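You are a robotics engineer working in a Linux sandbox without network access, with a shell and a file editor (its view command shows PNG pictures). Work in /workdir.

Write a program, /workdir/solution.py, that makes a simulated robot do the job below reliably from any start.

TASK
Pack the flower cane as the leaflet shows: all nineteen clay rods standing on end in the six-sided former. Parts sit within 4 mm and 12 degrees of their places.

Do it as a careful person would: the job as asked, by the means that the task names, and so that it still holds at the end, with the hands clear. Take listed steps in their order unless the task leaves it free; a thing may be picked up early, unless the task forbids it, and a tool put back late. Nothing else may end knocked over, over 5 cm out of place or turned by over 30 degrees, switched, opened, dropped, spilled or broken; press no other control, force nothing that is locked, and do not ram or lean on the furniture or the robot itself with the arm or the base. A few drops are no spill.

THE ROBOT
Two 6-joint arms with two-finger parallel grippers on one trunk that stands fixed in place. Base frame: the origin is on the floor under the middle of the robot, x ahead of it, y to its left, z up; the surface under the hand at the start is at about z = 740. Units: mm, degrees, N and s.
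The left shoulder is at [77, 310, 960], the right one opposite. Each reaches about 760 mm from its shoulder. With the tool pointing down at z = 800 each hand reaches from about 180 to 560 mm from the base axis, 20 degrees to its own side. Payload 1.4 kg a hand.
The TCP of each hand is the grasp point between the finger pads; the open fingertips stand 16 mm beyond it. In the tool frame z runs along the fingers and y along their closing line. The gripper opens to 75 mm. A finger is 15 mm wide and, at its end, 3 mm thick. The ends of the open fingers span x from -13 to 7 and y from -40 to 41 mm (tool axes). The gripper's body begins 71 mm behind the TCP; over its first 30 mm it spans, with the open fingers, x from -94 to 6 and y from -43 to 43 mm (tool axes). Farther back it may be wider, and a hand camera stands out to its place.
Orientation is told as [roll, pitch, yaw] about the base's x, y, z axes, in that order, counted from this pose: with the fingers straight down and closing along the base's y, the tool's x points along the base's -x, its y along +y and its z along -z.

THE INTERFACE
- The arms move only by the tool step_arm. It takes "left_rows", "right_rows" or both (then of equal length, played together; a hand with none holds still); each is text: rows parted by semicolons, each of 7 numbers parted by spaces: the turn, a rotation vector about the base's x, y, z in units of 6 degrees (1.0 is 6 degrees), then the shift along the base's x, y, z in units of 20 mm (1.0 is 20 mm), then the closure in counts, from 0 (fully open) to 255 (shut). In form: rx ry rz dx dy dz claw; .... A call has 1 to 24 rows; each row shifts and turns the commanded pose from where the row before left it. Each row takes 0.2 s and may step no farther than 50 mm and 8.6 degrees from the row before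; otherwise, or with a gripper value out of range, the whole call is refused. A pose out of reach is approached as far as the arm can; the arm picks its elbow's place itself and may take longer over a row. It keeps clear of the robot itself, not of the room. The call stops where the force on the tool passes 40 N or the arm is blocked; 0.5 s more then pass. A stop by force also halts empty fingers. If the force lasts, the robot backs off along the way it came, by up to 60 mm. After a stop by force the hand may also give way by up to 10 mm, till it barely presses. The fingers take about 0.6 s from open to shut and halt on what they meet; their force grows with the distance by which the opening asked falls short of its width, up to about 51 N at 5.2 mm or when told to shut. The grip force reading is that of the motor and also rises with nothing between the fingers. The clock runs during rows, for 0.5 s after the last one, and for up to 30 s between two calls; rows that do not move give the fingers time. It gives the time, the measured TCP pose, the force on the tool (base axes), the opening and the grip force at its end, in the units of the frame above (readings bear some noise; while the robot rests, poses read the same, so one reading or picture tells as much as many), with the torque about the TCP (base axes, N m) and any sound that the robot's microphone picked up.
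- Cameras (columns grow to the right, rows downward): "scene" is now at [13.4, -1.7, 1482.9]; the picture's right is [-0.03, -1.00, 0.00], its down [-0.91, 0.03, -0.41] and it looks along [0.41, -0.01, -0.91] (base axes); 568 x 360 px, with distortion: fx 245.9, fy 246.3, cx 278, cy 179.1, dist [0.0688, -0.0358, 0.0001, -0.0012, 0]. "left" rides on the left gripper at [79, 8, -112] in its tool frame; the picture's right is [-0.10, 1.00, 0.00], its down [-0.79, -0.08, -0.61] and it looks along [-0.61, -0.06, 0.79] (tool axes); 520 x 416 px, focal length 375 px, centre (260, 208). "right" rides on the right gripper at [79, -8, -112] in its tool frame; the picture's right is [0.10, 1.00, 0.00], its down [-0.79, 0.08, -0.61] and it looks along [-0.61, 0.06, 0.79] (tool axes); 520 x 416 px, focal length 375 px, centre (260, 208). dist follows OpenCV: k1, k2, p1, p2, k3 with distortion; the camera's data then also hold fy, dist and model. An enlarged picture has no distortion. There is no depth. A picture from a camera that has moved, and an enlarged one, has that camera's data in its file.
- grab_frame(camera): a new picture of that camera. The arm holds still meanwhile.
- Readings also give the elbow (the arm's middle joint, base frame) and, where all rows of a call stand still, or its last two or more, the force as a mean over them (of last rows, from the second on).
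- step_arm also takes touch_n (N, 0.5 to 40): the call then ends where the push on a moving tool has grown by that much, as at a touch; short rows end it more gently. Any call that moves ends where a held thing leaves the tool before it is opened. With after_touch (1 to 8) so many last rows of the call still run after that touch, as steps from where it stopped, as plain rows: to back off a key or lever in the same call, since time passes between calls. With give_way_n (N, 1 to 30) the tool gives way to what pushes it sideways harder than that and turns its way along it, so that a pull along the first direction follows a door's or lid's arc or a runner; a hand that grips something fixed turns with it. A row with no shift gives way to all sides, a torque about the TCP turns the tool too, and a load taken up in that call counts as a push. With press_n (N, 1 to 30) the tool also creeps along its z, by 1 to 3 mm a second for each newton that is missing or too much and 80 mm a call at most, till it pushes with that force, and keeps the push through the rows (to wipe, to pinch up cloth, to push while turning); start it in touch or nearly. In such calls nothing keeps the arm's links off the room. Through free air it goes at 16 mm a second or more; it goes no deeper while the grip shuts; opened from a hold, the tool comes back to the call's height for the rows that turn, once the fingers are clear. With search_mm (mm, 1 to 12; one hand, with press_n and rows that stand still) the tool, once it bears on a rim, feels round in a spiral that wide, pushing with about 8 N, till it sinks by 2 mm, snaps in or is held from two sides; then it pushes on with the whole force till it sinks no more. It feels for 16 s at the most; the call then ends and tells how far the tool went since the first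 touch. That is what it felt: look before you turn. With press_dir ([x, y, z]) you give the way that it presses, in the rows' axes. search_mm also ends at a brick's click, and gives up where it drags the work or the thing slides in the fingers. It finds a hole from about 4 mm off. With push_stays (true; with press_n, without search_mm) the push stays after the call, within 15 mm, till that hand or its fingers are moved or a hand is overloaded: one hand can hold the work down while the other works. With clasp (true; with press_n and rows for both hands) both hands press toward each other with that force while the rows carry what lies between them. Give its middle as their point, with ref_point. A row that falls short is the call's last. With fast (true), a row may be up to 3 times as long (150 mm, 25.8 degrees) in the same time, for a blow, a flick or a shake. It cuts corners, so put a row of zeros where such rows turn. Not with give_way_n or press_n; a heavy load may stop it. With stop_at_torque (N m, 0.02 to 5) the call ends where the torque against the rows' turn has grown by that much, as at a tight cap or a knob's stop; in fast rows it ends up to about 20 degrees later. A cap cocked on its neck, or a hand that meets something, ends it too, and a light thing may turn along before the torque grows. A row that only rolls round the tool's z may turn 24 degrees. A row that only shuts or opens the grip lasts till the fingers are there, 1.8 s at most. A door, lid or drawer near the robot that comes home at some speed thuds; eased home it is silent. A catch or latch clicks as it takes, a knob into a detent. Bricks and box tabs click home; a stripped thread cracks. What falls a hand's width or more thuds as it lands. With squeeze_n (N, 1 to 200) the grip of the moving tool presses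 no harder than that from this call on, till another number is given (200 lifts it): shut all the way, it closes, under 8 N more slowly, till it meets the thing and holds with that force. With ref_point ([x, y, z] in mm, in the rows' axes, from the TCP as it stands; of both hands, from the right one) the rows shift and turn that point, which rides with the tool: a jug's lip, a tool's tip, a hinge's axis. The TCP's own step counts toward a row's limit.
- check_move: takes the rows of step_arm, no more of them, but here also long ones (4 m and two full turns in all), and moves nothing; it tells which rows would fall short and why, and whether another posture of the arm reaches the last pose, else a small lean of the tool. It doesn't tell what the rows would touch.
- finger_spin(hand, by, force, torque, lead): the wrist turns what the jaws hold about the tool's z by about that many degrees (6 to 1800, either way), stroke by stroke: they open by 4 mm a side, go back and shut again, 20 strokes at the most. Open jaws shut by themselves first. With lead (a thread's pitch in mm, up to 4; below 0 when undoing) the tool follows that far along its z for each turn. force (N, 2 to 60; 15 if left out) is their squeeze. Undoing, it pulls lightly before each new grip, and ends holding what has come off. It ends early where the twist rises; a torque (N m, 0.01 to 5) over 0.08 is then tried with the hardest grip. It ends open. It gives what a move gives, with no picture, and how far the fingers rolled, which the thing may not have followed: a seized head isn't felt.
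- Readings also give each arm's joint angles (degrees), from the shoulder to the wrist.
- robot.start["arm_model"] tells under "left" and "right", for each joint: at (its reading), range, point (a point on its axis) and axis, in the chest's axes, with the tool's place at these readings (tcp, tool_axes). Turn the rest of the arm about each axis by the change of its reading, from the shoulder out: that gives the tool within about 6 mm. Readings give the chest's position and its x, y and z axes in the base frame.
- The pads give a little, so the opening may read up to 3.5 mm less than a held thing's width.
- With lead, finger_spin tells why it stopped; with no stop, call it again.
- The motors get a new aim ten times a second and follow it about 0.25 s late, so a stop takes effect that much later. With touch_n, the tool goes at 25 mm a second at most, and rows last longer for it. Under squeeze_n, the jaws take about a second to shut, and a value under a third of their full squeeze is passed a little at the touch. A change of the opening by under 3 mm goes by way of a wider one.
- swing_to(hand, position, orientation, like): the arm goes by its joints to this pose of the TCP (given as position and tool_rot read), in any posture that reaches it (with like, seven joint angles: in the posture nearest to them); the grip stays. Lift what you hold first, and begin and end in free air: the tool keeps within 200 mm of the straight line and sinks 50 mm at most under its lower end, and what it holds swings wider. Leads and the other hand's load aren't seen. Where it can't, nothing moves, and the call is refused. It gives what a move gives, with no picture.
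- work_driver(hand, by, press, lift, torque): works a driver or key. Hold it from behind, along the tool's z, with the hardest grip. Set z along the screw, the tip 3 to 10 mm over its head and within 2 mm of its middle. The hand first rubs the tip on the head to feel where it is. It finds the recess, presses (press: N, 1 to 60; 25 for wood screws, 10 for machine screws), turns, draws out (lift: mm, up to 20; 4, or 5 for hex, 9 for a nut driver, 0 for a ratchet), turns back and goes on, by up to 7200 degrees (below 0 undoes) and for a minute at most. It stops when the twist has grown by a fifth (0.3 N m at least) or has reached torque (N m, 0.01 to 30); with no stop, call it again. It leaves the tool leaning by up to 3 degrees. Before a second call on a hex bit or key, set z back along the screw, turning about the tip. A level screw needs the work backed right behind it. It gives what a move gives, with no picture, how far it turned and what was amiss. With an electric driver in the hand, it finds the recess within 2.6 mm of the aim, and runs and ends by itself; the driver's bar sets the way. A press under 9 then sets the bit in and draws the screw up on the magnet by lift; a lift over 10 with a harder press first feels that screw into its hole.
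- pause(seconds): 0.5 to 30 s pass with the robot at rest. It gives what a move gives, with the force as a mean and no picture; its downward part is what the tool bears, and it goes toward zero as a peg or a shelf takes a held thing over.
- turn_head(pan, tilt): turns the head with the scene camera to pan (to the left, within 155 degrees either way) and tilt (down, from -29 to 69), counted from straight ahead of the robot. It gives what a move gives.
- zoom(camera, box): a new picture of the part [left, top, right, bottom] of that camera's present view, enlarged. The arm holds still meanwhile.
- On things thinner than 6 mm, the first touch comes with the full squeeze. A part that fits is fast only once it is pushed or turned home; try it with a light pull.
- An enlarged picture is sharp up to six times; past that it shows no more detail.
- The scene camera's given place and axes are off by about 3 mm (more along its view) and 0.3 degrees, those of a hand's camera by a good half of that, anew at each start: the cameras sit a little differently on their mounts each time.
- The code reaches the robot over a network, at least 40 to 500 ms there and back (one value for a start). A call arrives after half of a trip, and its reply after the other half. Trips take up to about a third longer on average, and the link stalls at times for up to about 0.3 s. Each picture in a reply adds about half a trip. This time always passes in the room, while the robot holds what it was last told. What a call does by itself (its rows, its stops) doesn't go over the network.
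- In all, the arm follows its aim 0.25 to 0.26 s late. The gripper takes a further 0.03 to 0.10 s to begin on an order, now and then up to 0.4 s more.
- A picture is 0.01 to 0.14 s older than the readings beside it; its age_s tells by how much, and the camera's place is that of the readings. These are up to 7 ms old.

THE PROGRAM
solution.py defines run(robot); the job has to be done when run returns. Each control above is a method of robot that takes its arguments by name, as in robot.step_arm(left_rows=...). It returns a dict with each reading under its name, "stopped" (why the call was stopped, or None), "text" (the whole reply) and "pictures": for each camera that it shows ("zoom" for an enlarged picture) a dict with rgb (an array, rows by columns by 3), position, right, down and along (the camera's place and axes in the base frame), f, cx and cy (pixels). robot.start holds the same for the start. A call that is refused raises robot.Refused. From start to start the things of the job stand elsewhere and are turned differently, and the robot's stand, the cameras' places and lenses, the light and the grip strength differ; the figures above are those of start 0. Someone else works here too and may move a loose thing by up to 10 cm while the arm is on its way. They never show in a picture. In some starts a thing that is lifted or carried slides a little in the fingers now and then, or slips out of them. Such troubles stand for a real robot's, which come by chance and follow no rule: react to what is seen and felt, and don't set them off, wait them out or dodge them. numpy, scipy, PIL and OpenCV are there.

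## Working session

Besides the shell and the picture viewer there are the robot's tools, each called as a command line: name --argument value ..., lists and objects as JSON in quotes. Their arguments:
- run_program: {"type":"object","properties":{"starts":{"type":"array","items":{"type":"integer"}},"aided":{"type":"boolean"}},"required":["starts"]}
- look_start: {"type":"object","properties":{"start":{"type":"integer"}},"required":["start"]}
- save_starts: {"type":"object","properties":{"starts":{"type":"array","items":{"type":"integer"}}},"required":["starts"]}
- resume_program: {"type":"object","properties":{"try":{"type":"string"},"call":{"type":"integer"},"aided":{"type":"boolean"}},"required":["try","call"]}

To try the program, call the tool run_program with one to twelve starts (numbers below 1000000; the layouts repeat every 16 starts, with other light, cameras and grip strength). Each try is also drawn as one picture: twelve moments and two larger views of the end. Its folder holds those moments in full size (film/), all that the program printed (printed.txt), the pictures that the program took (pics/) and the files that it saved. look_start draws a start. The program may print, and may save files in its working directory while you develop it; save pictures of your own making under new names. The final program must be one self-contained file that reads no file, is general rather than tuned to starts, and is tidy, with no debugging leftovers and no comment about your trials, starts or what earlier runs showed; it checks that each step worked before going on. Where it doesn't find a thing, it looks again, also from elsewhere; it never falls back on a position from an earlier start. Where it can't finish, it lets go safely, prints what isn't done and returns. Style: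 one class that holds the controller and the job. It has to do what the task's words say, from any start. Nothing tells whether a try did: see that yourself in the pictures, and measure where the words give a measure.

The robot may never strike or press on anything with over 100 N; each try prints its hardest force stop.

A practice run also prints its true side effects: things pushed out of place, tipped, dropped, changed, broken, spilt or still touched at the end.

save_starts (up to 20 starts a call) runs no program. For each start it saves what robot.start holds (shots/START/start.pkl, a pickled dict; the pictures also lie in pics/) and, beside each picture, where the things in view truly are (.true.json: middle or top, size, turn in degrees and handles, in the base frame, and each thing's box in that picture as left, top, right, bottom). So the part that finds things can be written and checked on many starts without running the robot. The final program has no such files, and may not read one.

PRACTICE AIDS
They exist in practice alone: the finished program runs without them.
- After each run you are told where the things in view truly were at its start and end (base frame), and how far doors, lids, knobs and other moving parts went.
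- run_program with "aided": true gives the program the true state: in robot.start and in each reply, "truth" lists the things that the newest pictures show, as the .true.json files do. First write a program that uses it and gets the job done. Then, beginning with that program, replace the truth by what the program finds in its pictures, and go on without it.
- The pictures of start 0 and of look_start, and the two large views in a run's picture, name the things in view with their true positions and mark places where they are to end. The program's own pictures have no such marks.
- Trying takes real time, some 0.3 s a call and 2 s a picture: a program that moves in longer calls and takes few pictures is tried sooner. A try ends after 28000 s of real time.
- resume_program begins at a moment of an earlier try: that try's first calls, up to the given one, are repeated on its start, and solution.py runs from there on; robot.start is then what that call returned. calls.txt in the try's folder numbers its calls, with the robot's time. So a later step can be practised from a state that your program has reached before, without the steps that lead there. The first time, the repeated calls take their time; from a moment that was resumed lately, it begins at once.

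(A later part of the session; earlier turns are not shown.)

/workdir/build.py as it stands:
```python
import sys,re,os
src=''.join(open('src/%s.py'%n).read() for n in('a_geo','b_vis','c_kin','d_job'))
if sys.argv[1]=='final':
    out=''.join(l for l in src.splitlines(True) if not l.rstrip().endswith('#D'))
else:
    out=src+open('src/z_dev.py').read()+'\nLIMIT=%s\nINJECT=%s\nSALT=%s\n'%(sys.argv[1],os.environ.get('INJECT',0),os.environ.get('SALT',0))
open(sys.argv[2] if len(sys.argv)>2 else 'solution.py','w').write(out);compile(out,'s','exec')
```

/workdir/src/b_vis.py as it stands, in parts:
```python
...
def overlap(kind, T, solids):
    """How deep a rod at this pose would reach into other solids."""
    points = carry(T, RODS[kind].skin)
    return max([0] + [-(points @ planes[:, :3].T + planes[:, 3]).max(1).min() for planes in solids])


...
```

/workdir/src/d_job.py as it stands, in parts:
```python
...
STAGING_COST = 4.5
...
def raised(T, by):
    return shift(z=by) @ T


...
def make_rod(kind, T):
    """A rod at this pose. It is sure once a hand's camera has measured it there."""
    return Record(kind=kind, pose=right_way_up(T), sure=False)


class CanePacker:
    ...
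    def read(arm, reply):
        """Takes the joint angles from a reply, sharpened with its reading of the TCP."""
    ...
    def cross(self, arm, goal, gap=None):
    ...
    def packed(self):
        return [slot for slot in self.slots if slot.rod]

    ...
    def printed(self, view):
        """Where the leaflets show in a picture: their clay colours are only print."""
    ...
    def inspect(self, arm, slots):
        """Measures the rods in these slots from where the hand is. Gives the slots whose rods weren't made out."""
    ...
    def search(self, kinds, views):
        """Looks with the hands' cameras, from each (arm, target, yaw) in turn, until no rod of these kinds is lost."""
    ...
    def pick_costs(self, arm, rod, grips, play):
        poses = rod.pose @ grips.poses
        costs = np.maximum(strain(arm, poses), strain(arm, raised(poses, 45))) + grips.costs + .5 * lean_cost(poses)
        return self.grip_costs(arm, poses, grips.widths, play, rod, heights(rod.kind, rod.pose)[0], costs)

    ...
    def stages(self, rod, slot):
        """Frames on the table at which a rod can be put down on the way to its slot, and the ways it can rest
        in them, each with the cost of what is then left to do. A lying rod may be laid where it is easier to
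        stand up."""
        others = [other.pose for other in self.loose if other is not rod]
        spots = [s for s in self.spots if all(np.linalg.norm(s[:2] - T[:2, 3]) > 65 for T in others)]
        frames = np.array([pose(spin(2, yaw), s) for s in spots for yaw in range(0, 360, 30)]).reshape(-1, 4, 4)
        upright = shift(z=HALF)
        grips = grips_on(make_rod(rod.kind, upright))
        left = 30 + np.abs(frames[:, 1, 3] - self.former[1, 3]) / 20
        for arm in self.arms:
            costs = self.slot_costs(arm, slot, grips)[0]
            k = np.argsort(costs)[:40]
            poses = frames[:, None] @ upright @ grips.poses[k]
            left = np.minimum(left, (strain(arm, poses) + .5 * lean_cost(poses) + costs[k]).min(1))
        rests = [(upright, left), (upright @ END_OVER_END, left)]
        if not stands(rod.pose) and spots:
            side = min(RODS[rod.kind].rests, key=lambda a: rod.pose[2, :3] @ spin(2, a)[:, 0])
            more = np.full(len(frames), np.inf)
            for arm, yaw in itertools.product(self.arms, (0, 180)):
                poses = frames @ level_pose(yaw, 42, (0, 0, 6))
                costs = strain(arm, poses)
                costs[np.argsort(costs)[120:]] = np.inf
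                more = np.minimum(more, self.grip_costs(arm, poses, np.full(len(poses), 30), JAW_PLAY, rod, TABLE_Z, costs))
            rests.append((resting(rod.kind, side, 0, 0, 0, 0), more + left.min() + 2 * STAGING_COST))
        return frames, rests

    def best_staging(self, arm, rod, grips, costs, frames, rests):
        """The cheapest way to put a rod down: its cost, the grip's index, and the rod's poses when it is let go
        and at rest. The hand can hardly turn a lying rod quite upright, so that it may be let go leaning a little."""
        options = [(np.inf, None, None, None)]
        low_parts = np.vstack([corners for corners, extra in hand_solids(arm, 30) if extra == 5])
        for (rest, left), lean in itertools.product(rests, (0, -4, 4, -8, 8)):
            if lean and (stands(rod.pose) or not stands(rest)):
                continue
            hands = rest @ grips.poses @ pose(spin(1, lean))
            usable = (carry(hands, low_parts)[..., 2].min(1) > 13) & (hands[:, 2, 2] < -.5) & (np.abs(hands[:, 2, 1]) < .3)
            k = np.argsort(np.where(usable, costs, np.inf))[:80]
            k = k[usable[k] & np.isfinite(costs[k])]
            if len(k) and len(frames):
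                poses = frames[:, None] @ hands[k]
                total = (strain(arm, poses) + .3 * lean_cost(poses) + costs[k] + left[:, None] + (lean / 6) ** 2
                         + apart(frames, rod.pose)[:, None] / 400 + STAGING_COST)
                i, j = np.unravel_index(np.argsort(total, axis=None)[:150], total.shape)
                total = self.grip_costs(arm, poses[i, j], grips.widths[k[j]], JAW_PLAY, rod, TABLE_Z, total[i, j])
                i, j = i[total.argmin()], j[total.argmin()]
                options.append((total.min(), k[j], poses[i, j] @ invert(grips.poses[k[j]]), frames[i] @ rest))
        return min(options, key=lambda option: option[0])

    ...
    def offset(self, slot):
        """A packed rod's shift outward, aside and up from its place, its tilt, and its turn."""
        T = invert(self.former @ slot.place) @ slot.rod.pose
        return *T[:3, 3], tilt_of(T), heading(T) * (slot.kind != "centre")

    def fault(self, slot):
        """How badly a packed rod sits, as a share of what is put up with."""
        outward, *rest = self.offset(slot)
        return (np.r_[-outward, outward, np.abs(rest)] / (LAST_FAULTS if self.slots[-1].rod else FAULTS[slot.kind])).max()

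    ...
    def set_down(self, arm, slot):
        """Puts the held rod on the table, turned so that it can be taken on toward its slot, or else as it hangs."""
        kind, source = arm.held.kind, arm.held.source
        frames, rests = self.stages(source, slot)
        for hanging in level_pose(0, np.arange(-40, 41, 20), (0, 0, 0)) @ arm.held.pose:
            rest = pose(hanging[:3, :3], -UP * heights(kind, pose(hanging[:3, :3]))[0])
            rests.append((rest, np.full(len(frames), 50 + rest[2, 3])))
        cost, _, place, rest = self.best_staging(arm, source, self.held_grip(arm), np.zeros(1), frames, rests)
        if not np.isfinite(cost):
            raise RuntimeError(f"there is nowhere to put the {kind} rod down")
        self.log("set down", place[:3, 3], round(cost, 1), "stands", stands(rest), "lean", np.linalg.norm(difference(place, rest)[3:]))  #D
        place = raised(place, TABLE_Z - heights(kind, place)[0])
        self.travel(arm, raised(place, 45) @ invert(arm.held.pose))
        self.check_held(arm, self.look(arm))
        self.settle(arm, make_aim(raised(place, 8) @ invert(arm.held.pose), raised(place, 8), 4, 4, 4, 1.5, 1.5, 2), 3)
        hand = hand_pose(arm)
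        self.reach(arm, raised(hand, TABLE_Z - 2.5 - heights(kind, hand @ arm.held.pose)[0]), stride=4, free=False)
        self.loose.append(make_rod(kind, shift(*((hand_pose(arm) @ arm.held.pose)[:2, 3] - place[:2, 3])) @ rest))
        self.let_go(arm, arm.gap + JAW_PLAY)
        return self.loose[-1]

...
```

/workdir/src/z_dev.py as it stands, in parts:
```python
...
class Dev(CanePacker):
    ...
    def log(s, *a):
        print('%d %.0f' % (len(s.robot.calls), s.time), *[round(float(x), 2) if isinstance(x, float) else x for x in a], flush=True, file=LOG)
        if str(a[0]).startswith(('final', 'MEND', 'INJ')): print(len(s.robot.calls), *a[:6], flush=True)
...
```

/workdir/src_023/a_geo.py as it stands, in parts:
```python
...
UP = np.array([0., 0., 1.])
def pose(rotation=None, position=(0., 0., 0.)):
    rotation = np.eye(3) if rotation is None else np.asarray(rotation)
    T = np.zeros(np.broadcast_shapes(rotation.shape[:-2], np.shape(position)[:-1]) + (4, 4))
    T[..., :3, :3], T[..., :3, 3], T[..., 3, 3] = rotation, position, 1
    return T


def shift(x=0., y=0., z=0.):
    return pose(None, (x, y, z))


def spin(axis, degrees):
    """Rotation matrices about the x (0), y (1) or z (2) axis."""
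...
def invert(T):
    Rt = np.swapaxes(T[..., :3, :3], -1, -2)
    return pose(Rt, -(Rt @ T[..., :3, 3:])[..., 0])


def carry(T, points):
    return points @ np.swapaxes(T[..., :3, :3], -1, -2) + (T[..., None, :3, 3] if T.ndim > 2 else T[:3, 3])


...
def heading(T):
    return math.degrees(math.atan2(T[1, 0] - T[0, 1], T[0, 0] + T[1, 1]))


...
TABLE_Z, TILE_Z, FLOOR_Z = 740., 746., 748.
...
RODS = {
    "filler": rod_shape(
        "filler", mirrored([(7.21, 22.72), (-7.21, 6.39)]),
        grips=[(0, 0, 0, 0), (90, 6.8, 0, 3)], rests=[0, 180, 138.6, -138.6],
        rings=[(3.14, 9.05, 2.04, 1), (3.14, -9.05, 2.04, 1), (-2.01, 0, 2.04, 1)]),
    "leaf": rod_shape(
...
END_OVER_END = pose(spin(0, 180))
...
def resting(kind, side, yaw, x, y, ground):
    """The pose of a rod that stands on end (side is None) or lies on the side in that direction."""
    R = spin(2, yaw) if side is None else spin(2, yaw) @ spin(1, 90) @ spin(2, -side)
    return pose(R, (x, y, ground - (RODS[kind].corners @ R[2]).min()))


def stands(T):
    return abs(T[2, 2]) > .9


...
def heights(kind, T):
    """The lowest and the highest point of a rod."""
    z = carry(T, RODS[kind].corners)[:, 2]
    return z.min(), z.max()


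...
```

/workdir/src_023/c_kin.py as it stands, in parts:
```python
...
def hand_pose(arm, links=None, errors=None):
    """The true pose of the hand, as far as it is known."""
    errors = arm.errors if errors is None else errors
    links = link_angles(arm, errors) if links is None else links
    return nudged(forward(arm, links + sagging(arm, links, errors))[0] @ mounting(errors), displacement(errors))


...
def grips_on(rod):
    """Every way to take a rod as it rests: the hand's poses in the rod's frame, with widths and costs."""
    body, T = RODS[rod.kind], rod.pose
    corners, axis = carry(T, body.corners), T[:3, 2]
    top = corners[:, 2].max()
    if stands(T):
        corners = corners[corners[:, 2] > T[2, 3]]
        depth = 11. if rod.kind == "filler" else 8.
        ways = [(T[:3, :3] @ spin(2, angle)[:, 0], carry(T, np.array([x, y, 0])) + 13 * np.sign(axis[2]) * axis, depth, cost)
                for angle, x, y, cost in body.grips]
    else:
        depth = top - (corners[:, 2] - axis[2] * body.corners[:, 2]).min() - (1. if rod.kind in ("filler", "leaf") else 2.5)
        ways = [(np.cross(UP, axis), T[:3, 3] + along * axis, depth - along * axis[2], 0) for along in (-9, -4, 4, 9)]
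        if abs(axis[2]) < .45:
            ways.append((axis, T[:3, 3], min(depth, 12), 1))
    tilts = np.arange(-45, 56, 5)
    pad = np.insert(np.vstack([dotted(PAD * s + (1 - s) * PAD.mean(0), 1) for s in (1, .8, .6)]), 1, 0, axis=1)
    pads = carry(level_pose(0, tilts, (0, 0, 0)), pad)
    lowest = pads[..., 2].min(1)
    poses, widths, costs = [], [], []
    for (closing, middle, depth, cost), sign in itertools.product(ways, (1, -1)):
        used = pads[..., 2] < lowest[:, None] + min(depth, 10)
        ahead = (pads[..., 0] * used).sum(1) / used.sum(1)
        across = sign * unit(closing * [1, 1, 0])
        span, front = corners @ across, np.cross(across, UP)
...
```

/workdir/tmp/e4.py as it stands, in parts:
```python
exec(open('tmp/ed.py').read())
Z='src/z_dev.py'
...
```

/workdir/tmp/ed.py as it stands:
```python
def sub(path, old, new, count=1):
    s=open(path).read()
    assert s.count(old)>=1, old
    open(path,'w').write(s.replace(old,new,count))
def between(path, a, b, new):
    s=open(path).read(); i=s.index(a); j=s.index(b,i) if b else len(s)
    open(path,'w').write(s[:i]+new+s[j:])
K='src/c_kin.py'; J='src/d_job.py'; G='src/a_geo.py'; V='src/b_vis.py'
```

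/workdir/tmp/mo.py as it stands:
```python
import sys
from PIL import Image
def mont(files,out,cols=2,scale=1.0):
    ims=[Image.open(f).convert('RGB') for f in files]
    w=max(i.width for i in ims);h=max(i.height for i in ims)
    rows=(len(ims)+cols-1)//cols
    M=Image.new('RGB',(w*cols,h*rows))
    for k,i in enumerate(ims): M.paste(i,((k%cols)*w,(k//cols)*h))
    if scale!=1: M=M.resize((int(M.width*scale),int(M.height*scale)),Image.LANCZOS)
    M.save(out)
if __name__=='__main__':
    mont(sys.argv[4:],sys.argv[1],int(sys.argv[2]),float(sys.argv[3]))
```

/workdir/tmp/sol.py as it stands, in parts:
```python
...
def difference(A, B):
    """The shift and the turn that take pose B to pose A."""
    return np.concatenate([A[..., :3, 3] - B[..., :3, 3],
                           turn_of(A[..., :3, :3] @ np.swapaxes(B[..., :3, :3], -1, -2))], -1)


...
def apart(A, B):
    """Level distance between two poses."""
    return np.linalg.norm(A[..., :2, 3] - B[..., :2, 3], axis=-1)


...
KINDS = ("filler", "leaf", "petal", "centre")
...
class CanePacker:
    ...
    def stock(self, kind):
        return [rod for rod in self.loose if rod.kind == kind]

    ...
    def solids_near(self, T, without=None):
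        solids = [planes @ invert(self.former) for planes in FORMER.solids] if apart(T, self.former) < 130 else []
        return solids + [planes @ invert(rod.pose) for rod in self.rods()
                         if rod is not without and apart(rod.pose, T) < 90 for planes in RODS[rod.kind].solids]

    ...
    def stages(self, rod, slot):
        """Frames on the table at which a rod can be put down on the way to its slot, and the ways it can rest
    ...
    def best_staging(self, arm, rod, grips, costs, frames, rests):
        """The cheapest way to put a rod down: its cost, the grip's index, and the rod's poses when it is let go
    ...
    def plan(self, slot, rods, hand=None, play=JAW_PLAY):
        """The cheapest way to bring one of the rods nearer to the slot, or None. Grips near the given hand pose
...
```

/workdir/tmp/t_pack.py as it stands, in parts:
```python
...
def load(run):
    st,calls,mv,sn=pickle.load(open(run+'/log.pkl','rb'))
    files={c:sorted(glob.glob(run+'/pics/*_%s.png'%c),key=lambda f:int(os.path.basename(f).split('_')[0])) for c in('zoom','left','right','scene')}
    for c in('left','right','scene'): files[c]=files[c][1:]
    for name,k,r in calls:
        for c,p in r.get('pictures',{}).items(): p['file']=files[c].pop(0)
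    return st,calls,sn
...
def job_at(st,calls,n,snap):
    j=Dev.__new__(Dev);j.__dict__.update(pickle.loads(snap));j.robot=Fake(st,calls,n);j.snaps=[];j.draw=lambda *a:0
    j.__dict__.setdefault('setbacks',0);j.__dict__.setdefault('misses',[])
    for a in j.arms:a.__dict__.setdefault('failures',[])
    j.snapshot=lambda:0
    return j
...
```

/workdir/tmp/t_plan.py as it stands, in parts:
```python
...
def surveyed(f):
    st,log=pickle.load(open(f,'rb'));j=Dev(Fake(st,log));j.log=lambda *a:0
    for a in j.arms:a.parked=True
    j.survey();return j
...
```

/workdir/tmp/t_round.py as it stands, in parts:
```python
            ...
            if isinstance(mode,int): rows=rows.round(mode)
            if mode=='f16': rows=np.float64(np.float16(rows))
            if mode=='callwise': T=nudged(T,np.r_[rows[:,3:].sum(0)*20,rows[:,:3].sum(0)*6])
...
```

```bash
cd /workdir && cat > tmp/t_insp.py <<'EOF'
import sys
exec(open('tmp/t_pack.py').read().split("if __name__=='__main__':\n  for run")[0])
for run in sys.argv[1:]:
    st,calls,sn=load('runs/'+run);print(run);prev=set()
    for n,snap in sn:
        if calls[n][0]!='zoom':continue
        j=job_at(st,calls,n,snap)
        if any(a.held for a in j.arms):continue
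        j.log=lambda *a:0
        arm=[a for a in j.arms if a.side==calls[n][1]['camera']][0]
        was=[s.rod.sure for s in j.packed()]
        un=j.inspect(arm,j.packed())
        for s,w in zip(j.packed(),was):
            if j.fault(s)>1 or not s.rod.sure: print('  ',n+1,s.kind,round(heading(s.place)),w,s.rod.sure,np.array(j.offset(s)).round(1))
EOF
timeout 570 python tmp/t_insp.py 023_start203 020_start162 020_start101 020_start164 023_start197 2>&1 | tail -40
```

```text
   590 filler 30 False False [1.5 1.1 0.  0.  0.2]
   590 filler 90 False False [1.4 0.8 0.  0.  0.3]
   590 filler 150 False False [ 0.8 -0.5  0.   0.  -0.1]
   590 filler -150 False False [-0.  -1.1  0.   0.   0.2]
   590 filler -90 False False [-0.3 -0.1  0.   0.   0. ]
   590 filler -30 False False [ 0.   0.6  0.   0.  -0.1]
   590 leaf 0 False False [0.3 0.  0.  0.  0.5]
   590 leaf 60 False False [0.6 1.8 0.  0.  0.1]
   590 leaf 120 False False [ 1.1 -0.1  0.   0.   0.6]
   590 leaf 180 False False [-0.1 -1.4  0.   0.  -0.5]
   590 leaf -120 False False [-0.4 -0.3  0.   0.   2.2]
   590 leaf -60 False False [-0.5  0.3  0.   0.  -0.7]
   590 petal 30 False False [ 0.6 -0.1  0.   0.   0.3]
   590 petal 90 False False [1.6 1.2 0.  0.  0.1]
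   590 petal -150 False False [ 0.2 -1.9  0.   0.   0.6]
   590 petal -90 False False [ 0.5 -1.2  0.   0.   0.6]
   590 petal -30 False False [-0.6  0.5  0.   0.   0.9]
   632 petal -90 False True [-0.4  1.5  0.   0.   8.7]
   664 filler 30 False False [ 1.  2.  0.  0. -0.]
   664 filler 90 False False [1.6 1.  0.  0.  0.2]
   664 filler 150 False False [ 1.2 -0.9  0.   0.   0.2]
   664 filler -150 False False [-0.  -1.1  0.   0.   0.1]
   664 filler -90 False False [-0.2 -0.1  0.   0.   0.2]
   664 filler -30 False False [0.4 0.8 0.  0.  0.5]
   664 leaf 0 False False [0.7 0.6 0.  0.  0.7]
   664 leaf 60 False False [0.8 2.4 0.  0.  0.6]
   664 leaf 120 False False [ 1.2 -0.2  0.   0.   0.1]
   664 leaf 180 False False [ 0.2 -1.3  0.   0.   0.5]
   664 leaf -120 False False [-0.5 -0.7  0.   0.   2. ]
   664 leaf -60 False False [-0.2  0.9  0.   0.  -1. ]
   664 petal 30 False False [1.4 0.5 0.  0.  0.6]
   664 petal 90 False False [2. 1. 0. 0. 0.]
   664 petal 150 False False [0.1 0.1 0.  0.  1.8]
   664 petal -150 False False [ 0.  -1.   0.   0.   1.5]
   664 petal -90 False False [-0.1 -1.1  0.   0.   0.7]
   664 petal -30 False False [-0.1  1.9  0.   0.   0.5]
   664 centre 0 False False [ 0.2 -0.7  0.   0.  -0. ]
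023_start197
   363 leaf -120 False True [-4.6  0.3  0.   0.   5.5]
   552 petal -150 False True [-1.  -1.1  0.   0.  -0.4]
```

```bash
cd /workdir && sed -i 's/if j.fault(s)>1 or not s.rod.sure: print/if (j.fault(s)>1 and s.rod.sure) or (w and not s.rod.sure): print/' tmp/t_insp.py; timeout 570 python tmp/t_insp.py 023_start203 020_start162 020_start101 020_start164 2>&1 | tail -24
```

```text
023_start203
   598 petal -150 False True [-2.5  0.5  0.   0.   1.3]
   610 petal -150 False True [-1.4  0.5  0.   0.   0.7]
020_start162
   343 leaf 120 False True [-1.6 -0.5  0.   0.  -0.6]
   343 leaf -120 False True [-2.7  1.   0.   0.   0.7]
   406 leaf -120 False True [-2.4 -0.3  0.   0.   0.7]
   432 leaf -120 False True [-2.4 -0.4 -0.   0.   0.7]
   481 leaf -120 False True [-2.4 -0.2  0.   0.   0.8]
   481 petal 30 False True [-1.7 -1.9  0.   0.   1.8]
   547 leaf -120 False True [-2.5 -0.4  0.   0.   0.8]
020_start101
   553 petal -90 False True [-7.7 -2.9  2.  23.7  9.6]
   590 petal -90 False True [0.3 0.5 0.  0.  7.1]
020_start164
   632 petal -90 False True [-0.4  1.5  0.   0.   8.7]
```

```bash
cd /workdir && cat > tmp/t_slide.py <<'EOF'
import sys,re,glob,os,numpy as np
def vec(s): return np.array(re.search(r'\[([^\]]*)\]',s).group(1).split(),float)
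for d in sorted(sum([glob.glob(f'runs/{r}_start*') for r in sys.argv[1:]],[])):
    f=d+'/log.txt' if os.path.exists(d+'/log.txt') else d+'/printed.txt'
    out=[];phase='';prev=''
    for l in open(f):
        if '  grip ' in l: phase='lift'
        elif '  travel ' in l and phase: phase='travel'
        elif ' steer ' in l: phase='hover' if phase in('travel','hover') else phase
        elif 'entered' in l: phase='in'
        if re.match(r'\d+ \d+   held',l):
            v=vec(l)
            if np.linalg.norm(v[:3])>(3 if phase=='lift' else 1.2) or np.linalg.norm(v[3:])>4: out.append((l.split()[0],phase,v.round(0).astype(int).tolist()))
        if 'STOP' in l: out.append((l.split()[0],phase,'OUT'))
    print(d[5:],out)
EOF
python tmp/t_slide.py 020 023
```

```text
020_start101 []
020_start162 [('508', 'in', [3, 0, -6, 1, -3, 1])]
020_start164 [('79', 'travel', [2, 0, 4, 0, -3, 0]), ('163', 'travel', [1, 0, 3, 0, -2, 0]), ('387', 'travel', [2, 0, 3, -1, 0, 0]), ('523', 'travel', [1, 0, 2, 0, 0, 0])]
020_start171 [('348', 'travel', 'OUT'), ('375', 'travel', 'OUT'), ('399', 'travel', 'OUT')]
023_start193 []
023_start195 [('94', 'in', [-4, 1, 1, -1, -2, -1])]
023_start197 []
023_start199 [('561', 'in', [1, 0, -1, 0, 1, 0])]
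023_start200 [('82', 'hover', [0, 1, 0, 0, 1, 1]), ('86', 'in', [0, -1, -1, 0, -1, -2]), ('106', 'travel', [-1, 0, 7, 0, -4, -1]), ('361', 'travel', [1, 0, 2, 0, 0, 0]), ('405', 'travel', [0, 0, 2, 0, -3, 0]), ('434', 'travel', 'OUT'), ('467', 'travel', 'OUT')]
023_start203 [('119', 'travel', [0, 0, 2, 0, -1, 0]), ('277', 'travel', [0, 0, 3, 0, 0, 0]), ('302', 'travel', [0, 0, 2, 0, 0, 0]), ('395', 'travel', [2, 0, 2, 0, 0, 1])]
023_start204 [('138', 'travel', [1, 0, 2, 0, -2, 0]), ('166', 'travel', [0, 0, 5, 0, -3, 0]), ('214', 'travel', [1, 0, 2, 0, -2, 0]), ('241', 'travel', [0, 0, 3, -1, 1, 0]), ('392', 'travel', [2, 0, 3, 0, 1, -1]), ('423', 'travel', [0, 0, 0, 4, 0, -4]), ('491', 'travel', [0, 0, 2, 0, -1, 0]), ('510', 'lift', 'OUT'), ('593', 'in', [-1, 0, 1, 0, 0, 0])]
023_start206 [('484', 'travel', [0, 0, 3, 0, 0, 0]), ('686', 'lift', [2, 0, -5, 0, -1, 0])]
```

```bash
cd /workdir && for s in 169 160; do grep -B2 -A1 -E "  grip [0-9.]+ (44|34|41)" runs/022_start$s/printed.txt | sed -E 's/glide \[[^]]*\] \[[^]]*\]/glide/' | grep -v '^--' | awk 'NR%4!=1' | cut -c1-100 | paste - - - | sed -E 's/[0-9]+ [0-9]+ +(grip|held|TROUBLE)/\1/g'; done; python - <<'EOF'
import pickle,numpy as np
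st,calls,mv,sn=pickle.load(open('/workdir/runs/022_start169/log.pkl','rb'))
for n in (195,222,253,276,356,441,467,489,536,562,597):
    for m in range(n-1,n-4,-1):
        t=calls[m][2].get('truth')
        if t: print(n,[(x['centre'],x.get('tilt'),x.get('size')) for x in t if 'filler' in x['name'] and x.get('tilt',0)>20]);break
EOF
```

```text
152 312     glide miss [-1.15  0.2  -0.81  0.1  -0.19 -0.07]	grip 43.9 44.6	held 1 1.0 102 [ 0.95  0.2  -0.25 -0.71  1.34  0.4 ] gap 43.9
198 414     glide miss [ 0.7  -0.11 -0.71  0.12  0.33 -0.33]	grip 44.2 44.6	held 1 0.99 95 [-0.47 -0.02 -0.37  0.09 -0.02  0.54] gap 44.2
225 474     glide miss [ 0.09  0.12 -0.33 -0.1  -0.29 -0.15]	grip 44.2 44.6	held 1 0.91 86 [-0.01 -0.01 -0.   -0.   -0.15  0.15] gap 44.2
256 546     glide miss [ 0.24 -1.14 -0.82 -0.43 -0.31  0.29]	grip 0.0 44.6	Setback: the fingers didn't close on the filler rod.
279 604     glide miss [ 0.45 -0.43 -0.6   0.19 -0.36  0.08]	grip 44.2 44.6	held 1 0.99 93 [ 0.01  0.07 -0.72 -0.44 -0.39  0.93] gap 44.2
331 720     glide miss [-0.74 -0.02 -0.56  0.01  0.13  0.03]	grip 33.3 34.1	held 1 0.74 46 [ 0.17  0.01 -0.06 -0.28  0.63  0.28] gap 33.3
359 780     glide miss [ 0.54  0.59 -0.46  0.35 -0.42 -0.14]	grip 44.2 44.6	held 1 1.0 90 [-0.05 -0.08 -0.58  0.57 -0.38 -0.39] gap 44.2
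447 977     glide miss [-0.44  1.45 -2.03  0.53 -0.39  0.01]	grip 0.0 44.6	Setback: the fingers didn't close on the filler rod.
471 1038     glide miss [ 0.03 -0.48 -0.94 -0.   -0.52 -0.08]	grip 0.0 44.6	Setback: the fingers didn't close on the filler rod.
494 1093     glide miss [-0.24  0.47 -0.66  0.04  0.16  0.25]	grip 33.7 34.0	held 1 1.0 51 [-0.02  0.04 -0.42 -0.18  0.24  0.34] gap 33.7
521 1154     glide miss [ 0.82  0.01 -0.39  0.02 -0.17 -0.12]	grip 33.7 34.0	held 1 0.76 39 [ 0.81 -0.01 -1.21  0.21  0.03  0.16] gap 33.7
569 1282     glide miss [ 0.13  0.07 -1.27  0.04 -0.31  0.33]	grip 44.2 44.6	held 1 1.0 89 [-0.65  0.05 -1.17 -0.31 -0.6   0.44] gap 44.2
603 1363     glide miss [-1.35 -1.44 -4.48 -0.28  0.62 -0.1 ]	grip 36.0 44.3	Setback: the fingers didn't close on the filler rod.
631 1430     glide miss [ 0.47  0.01 -5.02 -0.4  -0.52  0.1 ]	grip 0.0 44.4	Setback: the fingers didn't close on the filler rod.
657 1500     glide miss [-2.97 -1.74 -4.51 -0.57  0.46  0.39]	grip 0.0 44.4	Setback: the fingers didn't close on the filler rod.
683 1568     glide miss [ 1.12 -0.08 -2.11 -0.34 -0.4   0.18]	grip 38.8 44.4	686 1573 STOP stopped in row 5 (right hand): the held thing left the tool; the commanded pose is now
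708 1627     glide miss [ 0.65 -0.8  -1.08 -0.39 -0.22 -0.36]	grip 42.8 44.1	held 1 0.98 98 [-1.   -0.22 -0.8  -1.83  2.36  1.09] gap 42.8
42 101     glide miss [-0.34 -0.15 -0.43  0.15 -1.17 -0.22]	grip 43.9 44.6	held 1 1.0 107 [ 0.55 -0.03  0.34  0.3  -1.58  0.04] gap 43.9
273 660     glide miss [ 1.25  0.36  0.73 -0.11 -0.3  -0.04]	grip 33.8 34.0	held 1 1.0 45 [ 0.52 -0.03 -0.    0.21 -0.54  0.15] gap 33.8
291 712     glide miss [ 0.27  1.16 -0.88  0.04  0.5   0.3 ]	grip 44.1 44.6	held 1 1.0 54 [ 0.77  0.03  0.16 -0.37  0.17  0.28] gap 44.1
195 [([451.0, -246.0, 747.0], 90, [14.0, 45.0, 34.0]), ([566.0, -309.0, 753.0], 90, [14.0, 45.0, 34.0]), ([378.0, -271.0, 747.0], 90, [14.0, 45.0, 34.0]), ([539.0, -273.0, 753.0], 90, [14.0, 45.0, 34.0])]
222 [([451.0, -246.0, 747.0], 90, [14.0, 45.0, 34.0]), ([566.0, -309.0, 753.0], 90, [14.0, 45.0, 34.0]), ([379.0, -271.0, 747.0], 90, [14.0, 45.0, 34.0]), ([539.0, -273.0, 753.0], 90, [14.0, 45.0, 34.0])]
253 [([393.0, -248.0, 754.0], 89, [14.0, 45.0, 34.0]), ([566.0, -309.0, 753.0], 90, [14.0, 45.0, 34.0]), ([371.0, -278.0, 749.0], 90, [14.0, 45.0, 34.0]), ([539.0, -273.0, 753.0], 90, [14.0, 45.0, 34.0])]
276 [([393.0, -248.0, 754.0], 89, [14.0, 45.0, 34.0]), ([566.0, -309.0, 753.0], 90, [14.0, 45.0, 34.0]), ([371.0, -278.0, 749.0], 90, [14.0, 45.0, 34.0]), ([539.0, -273.0, 753.0], 90, [14.0, 45.0, 34.0])]
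356 [([405.0, -251.0, 747.0], 90, [14.0, 45.0, 34.0]), ([302.0, -267.0, 747.0], 90, [14.0, 45.0, 34.0]), ([355.0, -263.0, 747.0], 90, [14.0, 45.0, 34.0]), ([539.0, -273.0, 753.0], 90, [14.0, 45.0, 34.0])]
441 [([405.0, -251.0, 747.0], 90, [14.0, 45.0, 34.0]), ([302.0, -267.0, 747.0], 90, [14.0, 45.0, 34.0]), ([355.0, -263.0, 747.0], 90, [14.0, 45.0, 34.0])]
467 [([405.0, -251.0, 747.0], 90, [14.0, 45.0, 34.0]), ([302.0, -267.0, 747.0], 90, [14.0, 45.0, 34.0]), ([355.0, -263.0, 747.0], 90, [14.0, 45.0, 34.0])]
489 [([405.0, -251.0, 747.0], 90, [14.0, 45.0, 34.0]), ([302.0, -267.0, 747.0], 90, [14.0, 45.0, 34.0]), ([355.0, -263.0, 747.0], 90, [14.0, 45.0, 34.0])]
536 [([373.0, -212.0, 752.0], 81, [14.0, 45.0, 34.0]), ([329.0, -164.0, 747.0], 90, [14.0, 45.0, 34.0]), ([348.0, -269.0, 747.0], 90, [14.0, 45.0, 34.0])]
562 [([373.0, -212.0, 752.0], 81, [14.0, 45.0, 34.0]), ([330.0, -168.0, 747.0], 90, [14.0, 45.0, 34.0]), ([348.0, -269.0, 747.0], 90, [14.0, 45.0, 34.0])]
597 [([373.0, -212.0, 752.0], 81, [14.0, 45.0, 34.0]), ([330.0, -168.0, 747.0], 90, [14.0, 45.0, 34.0]), ([295.0, -242.0, 747.0], 90, [14.0, 45.0, 34.0])]
```

```bash
cd /workdir && python tmp/mo.py tmp/m1.png 4 .62 $(for n in 0202 0229 0283 0363 0573 0253 0441 0597; do ls runs/022_start169/dbg_${n}_*.jpg | head -1; done)
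```

```text
(no output)
```

View /workdir/tmp/m1.png

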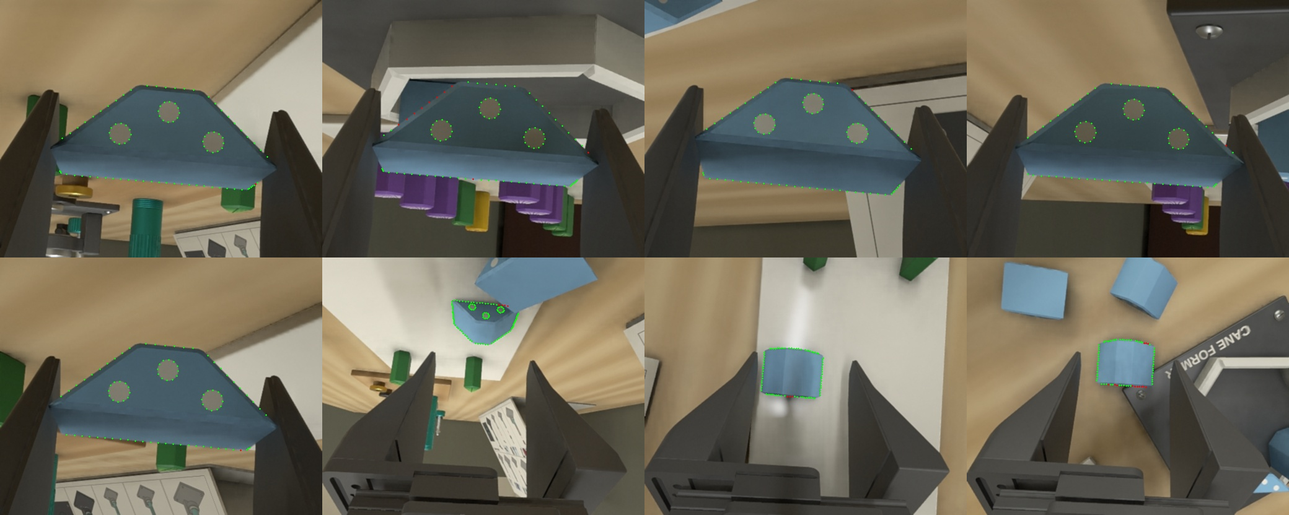

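```bash
cd /workdir && cat > tmp/e1.py <<'EOF'
exec(open('tmp/ed.py').read())
between(K, '''        depth = top - (corners[:, 2] - axis[2]''', '    tilts = np.arange(-45, 56, 5)', '''        depth = top - (corners[:, 2] - axis[2] * body.corners[:, 2]).min() - (1. if rod.kind in ("filler", "leaf") else 2.5)
        wings = carry(T, np.array([(7., 22, 0), (7, -22, 0)]))[:, 2].min() - corners[:, 2].min()
        ways = [(np.cross(UP, axis), T[:3, 3] + along * axis, depth - along * axis[2], 0) for along in (-9, -4, 4, 9)
                if rod.kind != "filler" or wings + along * axis[2] > 7]
        ways.append((axis, T[:3, 3], min(depth, top - T[2, 3] + 5), 1 if abs(axis[2]) < .45 else 6))
''')
sub(K, '''    """Every way to take a rod as it rests: the hand's poses in the rod's frame, with widths and costs."""''',
'''    """Every way to take a rod as it rests: the hand's poses in the rod's frame, with widths and costs. A lying
    rod is taken across or by its ends; a filler across only if its thin wings are off the ground."""''')
between(J, '''        """Frames on the table at which a rod can be put down''', '        others = [other.pose for other in self.loose', '''        """Frames on the table at which a rod can be put down on the way to its slot, and the ways it can rest in
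        them, each with the cost of what is then left to do and the leans at which it may be let go. A lying rod
        may be laid where it is easier to stand up. A filler needs its wings up for that, and from its broad side
        it gets there in two rolls."""
''')
sub(J, '''        rests = [(upright, left), (upright @ END_OVER_END, left)]
        if not stands(rod.pose) and spots:
            side = min(RODS[rod.kind].rests, key=lambda a: rod.pose[2, :3] @ spin(2, a)[:, 0])
''', '''        rests = [(rest, left, (0,) if stands(rod.pose) else (0, -4, 4, -8, 8)) for rest in (upright, upright @ END_OVER_END)]
        if not stands(rod.pose) and spots:
            side = min(RODS[rod.kind].rests, key=lambda a: rod.pose[2, :3] @ spin(2, a)[:, 0])
''')
sub(J, '''            rests.append((resting(rod.kind, side, 0, 0, 0, 0), more + left.min() + 2 * STAGING_COST))
''', '''            more += left.min() + 2 * STAGING_COST
            rests.append((resting(rod.kind, 180 if rod.kind == "filler" else side, 0, 0, 0, 0), more, (0,)))
            if rod.kind == "filler" and side == 0:
                rests += [(resting("filler", side, 0, 0, 0, 0), np.full(len(frames), more.min() + STAGING_COST), (-50, -40, 40, 50))
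                          for side in RODS["filler"].rests[2:]]
''')
sub(J, '''        and at rest. The hand can hardly turn a lying rod quite upright, so that it may be let go leaning a little."""''', '''        and at rest."""''')
sub(J, '''        for (rest, left), lean in itertools.product(rests, (0, -4, 4, -8, 8)):
            if lean and (stands(rod.pose) or not stands(rest)):
                continue
            hands = rest @ grips.poses @ pose(spin(1, lean))
''', '''        for rest, left, lean, most in [(rest, left, lean, max(1, *leans)) for rest, left, leans in rests for lean in leans]:
            hands = rest @ grips.poses @ pose(spin(1, lean))
            hands[:, 2, 3] -= carry(hands @ invert(grips.poses), RODS[rod.kind].corners)[..., 2].min(1)
''')
sub(J, '(lean / 6) ** 2\n', '1.8 * (lean / most) ** 2\n')
sub(J, 'rests.append((rest, np.full(len(frames), 50 + rest[2, 3])))', 'rests.append((rest, np.full(len(frames), 50 + rest[2, 3]), (0,)))')
sub(J, '''        place = raised(place, TABLE_Z - heights(kind, place)[0])
''', '')
sub(J, '''        self.loose.append(make_rod(kind, shift(*((hand_pose(arm) @ arm.held.pose)[:2, 3] - place[:2, 3])) @ rest))
''', '''        now, then = (carry(T, RODS[kind].corners) for T in (hand_pose(arm) @ arm.held.pose, rest))
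        self.loose.append(make_rod(kind, shift(*(now - then)[now[:, 2].argmin(), :2]) @ rest))
''')
EOF
python tmp/e1.py; cat tmp/t_plan.py
```

```text
import sys,glob,os
os.system('python build.py 19 tmp/sol.py');exec(open('tmp/sol.py').read())
class Fake:
    Refused=KeyError
    def __init__(s,st,log):
        s.start=st;s.calls=[];s.P=[l for l in log if l[0]=='grab_frame'][0][2];s.Z=[l[2] for l in log if l[0]=='zoom' and l[1]['camera']=='scene']
    def turn_head(s,**k):pass
    def grab_frame(s,**k):return s.P
    def zoom(s,**k):return s.Z.pop(0)
def surveyed(f):
    st,log=pickle.load(open(f,'rb'));j=Dev(Fake(st,log));j.log=lambda *a:0
    for a in j.arms:a.parked=True
    j.survey();return j
if __name__=='__main__':
 for f in sorted(glob.glob('runs/01[01]*/log.pkl')):
    if sys.argv[1:] and f[14:17] not in sys.argv[1:]: continue
    t0=time.time();j=surveyed(f);out=[];n=len(j.loose)
    while j.open_slots():
        slot=j.next_slot();rods=j.stock(slot.kind);s=''
        for _ in range(4):
            p=j.plan(slot,rods)
            if not p: s+='FAIL';break
            for a in j.arms:a.parked=a is not p.arm
            s+=p.arm.side[0].upper()+'%d'%np.degrees(np.arcsin(-(p.rod.pose@p.grip)[2,0])).round()+('' if stands(p.rod.pose) else 'ly')+('w' if p.width>30 else 'n' if p.width<18 and slot.kind=='leaf' else '')+('T' if p.gap-p.width<10 else '')
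            j.loose=[r for r in j.loose if r is not p.rod]
            if p.direct: break
            g=Record(poses=p.grip[None],widths=np.array([p.width]),costs=np.zeros(1))
            c,_,pl,rest=j.best_staging(p.arm,p.rod,g,np.zeros(1),*j.stages(p.rod,slot));lean=np.linalg.norm(difference(pl,rest)[3:])
            rods=[make_rod(slot.kind,rest)];j.loose+=rods;s+='>' if lean<1 else '(%.0f)>'%lean
        slot.rod=make_rod(slot.kind,j.former@slot.place);out.append(s)
    print(f[14:17],int(f[14:17])%16,j.former[:2,3].round(),n,len(j.spots),'%.0fs'%(time.time()-t0),' '.join(out),flush=True)
```

```bash
cd /workdir && cat > tmp/t_lie.py <<'EOF'
import sys,copy
exec(open('tmp/t_plan.py').read().split("if __name__=='__main__':\n for f")[0])
rng=np.random.default_rng(int(sys.argv[1]));files=sorted(glob.glob('runs/01[01]*/log.pkl'))
def chain(j,slot,rods,depth=0):
    s=''
    for _ in range(7):
        p=j.plan(slot,rods)
        if not p: return s+'FAIL'
        for a in j.arms:a.parked=a is not p.arm
        s+=p.arm.side[0].upper()+'%d'%np.degrees(np.arcsin(-(p.rod.pose@p.grip)[2,0])).round()+'w%d'%p.width+('T' if p.gap-p.width<10 else '')
        j.loose=[r for r in j.loose if r is not p.rod]
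        if p.direct: return s
        g=Record(poses=p.grip[None],widths=np.array([p.width]),costs=np.zeros(1))
        c,_,pl,rest=j.best_staging(p.arm,p.rod,g,np.zeros(1),*j.stages(p.rod,slot));lean=np.linalg.norm(difference(pl,rest)[3:])
        rods=[make_rod(slot.kind,rest)];j.loose+=rods;s+='>' if lean<1 else '(%.0f)>'%lean
        if not stands(rest): s+='[%d]'%min(RODS[slot.kind].rests,key=lambda a:rest[2,:3]@spin(2,a)[:,0])
    return s+'LOOP'
for f in files[int(sys.argv[1])%2::2]:
    j0=surveyed(f);j0.robot=None
    for kind in sys.argv[2:]:
        j=copy.deepcopy(j0);st=j.stock(kind);rod=st[rng.integers(len(st))]
        k=KINDS.index(kind);j.loose=[r for r in j.loose if KINDS.index(r.kind)>k]
        sl=[s for s in j.slots if s.kind==kind];slot=sl[rng.integers(len(sl))]
        for s in j.slots:
            if KINDS.index(s.kind)<=k and s is not slot: s.rod=make_rod(s.kind,j.former@s.place)
        side=rng.choice(RODS[kind].rests+[0]*2*(kind=='filler'))
        for _ in range(50):
            T=resting(kind,side,rng.uniform(0,360),*(rod.pose[:2,3]+rng.uniform(-30,30,2)),heights(kind,rod.pose)[0])
            if overlap(kind,T,j.solids_near(T))==0 and apart(T,j.former)>95:break
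        r=make_rod(kind,T);j.loose.append(r);t0=time.time()
        print(f[14:17],kind,side,T[:3,3].round(),chain(j,slot,[r]),'%.0fs'%(time.time()-t0),flush=True)
EOF
python build.py 19 tmp/sol.py; sed -i "s/^os.system('python build.py 19 tmp\/sol.py');exec/exec/" tmp/t_plan.py; (timeout 560 python tmp/t_lie.py 0 filler filler leaf petal centre > tmp/o0.txt 2>&1 &  timeout 560 python tmp/t_lie.py 1 filler filler leaf petal centre > tmp/o1.txt 2>&1; wait); cat tmp/o0.txt tmp/o1.txt | cut -c1-130
```

```text
101 filler -138.6 [ 455. -302.  756.] R25w34>[180]R40w44(8)>R0w14 5s
101 filler 0.0 [ 460. -427.  753.] FAIL 3s
101 leaf -71.4 [417. 233. 752.] L45w25(4)>R40w26 3s
101 petal 120.0 [347.  88. 756.] R45w22(4)>R0w19 6s
101 centre 0 [456. 190. 756.] L45w19(4)>R0w19 15s
110 filler 0.0 [ 519. -193.  753.] FAIL 3s
110 filler 0.0 [ 444. -180.  753.] FAIL 4s
110 leaf 146.8 [ 338. -299.  751.] R40w20(8)>R-10w26 4s
110 petal 180.0 [494. 250. 756.] L45w21(4)>L0w19 5s
110 centre 0 [664. 477. 750.] L45w34>[0]L45w19(4)>L0w19 36s
136 filler -138.6 [ 579. -234.  756.] R30w34>[180]L45w44(4)>L20w14 9s
136 filler -138.6 [544. -64. 756.] L35w34>[180]L45w44(4)>L30w14 9s
136 leaf -146.8 [ 449. -264.  757.] R45w20(4)>L25w26 4s
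136 petal 63.3 [342. 219. 756.] L45w22(4)>L30w19 6s
136 centre 0 [646. 412. 750.] L45w19(4)>L25w19 13s
160 filler 0.0 [ 563. -200.  753.] FAIL 4s
160 filler 138.6 [ 524. -323.  756.] FAIL 4s
160 leaf -71.4 [449. 242. 752.] L45w25(4)>R20w26 5s
160 petal -120.0 [495. 143. 756.] L45w22(4)>R20w19 6s
160 centre 0 [433. 305. 756.] L45w19(4)>R20w19 12s
162 filler 180.0 [ 337. -298.  753.] R45w44(4)>R5w14 3s
162 filler 0.0 [ 393. -257.  753.] FAIL 2s
162 leaf 146.8 [485. 281. 757.] L45w20(4)>R-5w26 4s
162 petal 180.0 [391.  58. 756.] L45w21(4)>R0w19 5s
162 centre 0 [529. 275. 756.] L45w19(4)>R0w19 14s
166 filler 0.0 [ 406. -299.  753.] FAIL 3s
166 filler 0.0 [ 435. -286.  753.] FAIL 3s
166 leaf -71.4 [361. 179. 752.] R45w25(4)>R0w26 5s
166 petal -120.0 [370. 110. 756.] R45w22(4)>R5w19 6s
166 centre 0 [412. 235. 756.] L45w19(4)>R0w19 13s
170 filler 0.0 [ 610. -253.  753.] FAIL 3s
170 filler 180.0 [ 536. -187.  753.] R45w44(4)>R10w14 4s
170 leaf 146.8 [ 509. -346.  757.] R45w20(4)>R15w26 5s
170 petal 0.0 [455. 133. 756.] L45w21(4)>R15w19 6s
170 centre 0 [487. 359. 756.] L45w19(4)>R0w19 17s
173 filler 0.0 [ 541. -369.  753.] FAIL 3s
173 filler 0.0 [ 578. -262.  753.] FAIL 4s
173 leaf -71.4 [428. 322. 752.] L45w25(4)>R40w26 4s
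173 petal 120.0 [448. 129. 756.] L45w22(4)>R15w19 6s
173 centre 0 [501. 266. 756.] L45w19(4)>R20w19 10s
103 filler 0.0 [ 519. -161.  753.] FAIL 3s
103 filler 138.6 [ 375. -231.  756.] R20w34>[180]L45w44(4)>R25w14 6s
103 leaf -146.8 [355. 363. 757.] L45w20(8)>L35w26 3s
103 petal 180.0 [349. 225. 756.] L45w21(8)>L20w19 3s
103 centre 0 [423. 422. 756.] L45w19(4)>L20w19 20s
124 filler 138.6 [ 483. -280.  756.] R25w34>[180]R45w44(4)>R15w14 5s
124 filler -138.6 [ 486. -333.  756.] R30w34>[180]R45w44(4)>R15w14 5s
124 leaf -71.4 [ 376. -421.  746.] R45w25(4)>R-5w26 4s
124 petal -120.0 [373. 113. 756.] R45w22(4)>R5w19 6s
124 centre 0 [611. 211. 750.] L45w19(4)>R0w19 17s
147 filler 0.0 [ 390. -264.  753.] FAIL 4s
147 filler 0.0 [ 408. -253.  753.] FAIL 4s
147 leaf -146.8 [ 460. -393.  757.] R45w20(4)>R35w26 5s
147 petal -120.0 [616.  88. 756.] L45w22(4)>R35w19 4s
147 centre 0 [585. 334. 756.] L25w34>[0]L45w19(4)>R30w19 19s
161 filler 138.6 [ 372. -234.  756.] FAIL 4s
161 filler 0.0 [ 468. -180.  753.] FAIL 4s
161 leaf -146.8 [437. 290. 757.] L45w20(4)>R20w26 5s
161 petal -120.0 [571. 240. 756.] L45w22(4)>R15w19 5s
161 centre 0 [550. 329. 756.] L45w19(4)>R-5w19 19s
164 filler 180.0 [ 347. -149.  753.] L45w44(4)>R25w14 5s
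164 filler 180.0 [ 347. -261.  753.] R-40w44(4)>R25w14 3s
164 leaf 146.8 [ 324. -376.  757.] R-35w20(8)>R45w26 4s
164 petal 63.3 [396. 182. 756.] R45w22(4)>R25w19 5s
164 centre 0 [382. 391. 756.] L45w19(4)>L30w19 16s
169 filler 0.0 [ 513. -424.  753.] FAIL 3s
169 filler 180.0 [ 455. -280.  753.] R45w44(4)>R0w14 4s
169 leaf -146.8 [500. 159. 757.] L45w20(4)>R5w26 4s
169 petal 63.3 [516. -10. 756.] R45w22(4)>R0w19 6s
169 centre 0 [580. 194. 756.] L45w19(4)>R0w19 14s
171 filler 0.0 [ 502. -358.  753.] FAIL 2s
171 filler -138.6 [ 446. -381.  756.] R25w34>[180]R45w44(4)>R10w14 5s
171 leaf 146.8 [ 438. -458.  757.] R45w20(4)>R0w26 3s
171 petal 0.0 [315.  32. 756.] R0w21>[0]L45w21(4)>R0w19 6s
171 centre 0 [499. 222. 750.] L45w19(4)>R0w19 11s
175 filler 0.0 [ 532. -190.  753.] FAIL 3s
175 filler 180.0 [ 402. -170.  753.] L45w44(4)>R10w14 6s
175 leaf -146.8 [ 447. -363.  757.] R45w20(4)>R-15w26 6s
175 petal -120.0 [416. 211. 756.] L45w22(4)>R20w19 6s
175 centre 0 [445. 403. 750.] L45w19(4)>R0w19 18s
```

```bash
cd /workdir && cat > tmp/t_dbg.py <<'EOF'
import sys,copy
exec(open('tmp/t_plan.py').read().split("if __name__=='__main__':\n for f")[0])
j=surveyed(glob.glob('runs/01[01]*162/log.pkl')[0]);j.loose=[r for r in j.loose if r.kind!='filler']
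slot=j.slots[0]
for side in (0,138.6):
  for yaw in range(0,180,30):
    r=make_rod('filler',resting('filler',side,yaw,393,-257,746));j.loose.append(r)
    g=grips_on(r);arm=j.arms[1];c=j.pick_costs(arm,r,g,15);tl=np.degrees(np.arcsin(-(r.pose@g.poses)[:,2,0])).round()
    fr,rests=j.stages(r,slot)
    print(side,yaw,len(c),[(int(tl[i:i+21][np.isfinite(c[i:i+21])].min()),int(tl[i:i+21][np.isfinite(c[i:i+21])].max())) for i in range(0,len(c),21) if np.isfinite(c[i:i+21]).any()],[round(j.best_staging(arm,r,g,c,fr,[x])[0],1) for x in rests],[x[1].min().round(1) for x in rests])
    j.loose.pop()
EOF
python tmp/t_dbg.py 2>&1 | sed 's/np.float64//g'
```

```text
0 0 42 [(-20, 35), (-30, 45)] [inf, inf, inf, inf, inf] [(1.8), (1.8), (11.0), (15.5), (15.5)]
0 30 42 [(-30, 45), (-40, 15)] [inf, inf, inf, inf, inf] [(1.8), (1.8), (11.0), (15.5), (15.5)]
0 60 42 [(-30, 45)] [inf, inf, inf, inf, inf] [(1.8), (1.8), (11.0), (15.5), (15.5)]
0 90 42 [(-25, 45)] [inf, inf, inf, inf, inf] [(1.8), (1.8), (11.0), (15.5), (15.5)]
0 120 42 [(-30, 45)] [inf, inf, inf, inf, inf] [(1.8), (1.8), (11.0), (15.5), (15.5)]
0 150 42 [(-30, 30), (-25, -20)] [inf, inf, inf, inf, inf] [(1.8), (1.8), (11.0), (15.5), (15.5)]
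138.6 0 42 [(-25, 35), (-30, 45)] [inf, inf, (17.3)] [(1.8), (1.8), (11.0)]
138.6 30 42 [(-30, 45), (-40, 15)] [inf, inf, (19.3)] [(1.8), (1.8), (11.0)]
138.6 60 42 [(-30, 45)] [inf, inf, inf] [(1.8), (1.8), (11.0)]
138.6 90 42 [(-25, 45)] [inf, inf, inf] [(1.8), (1.8), (11.0)]
138.6 120 42 [(-30, 45)] [inf, inf, inf] [(1.8), (1.8), (11.0)]
138.6 150 42 [(-30, 35), (-25, -20)] [inf, inf, inf] [(1.8), (1.8), (11.0)]
```

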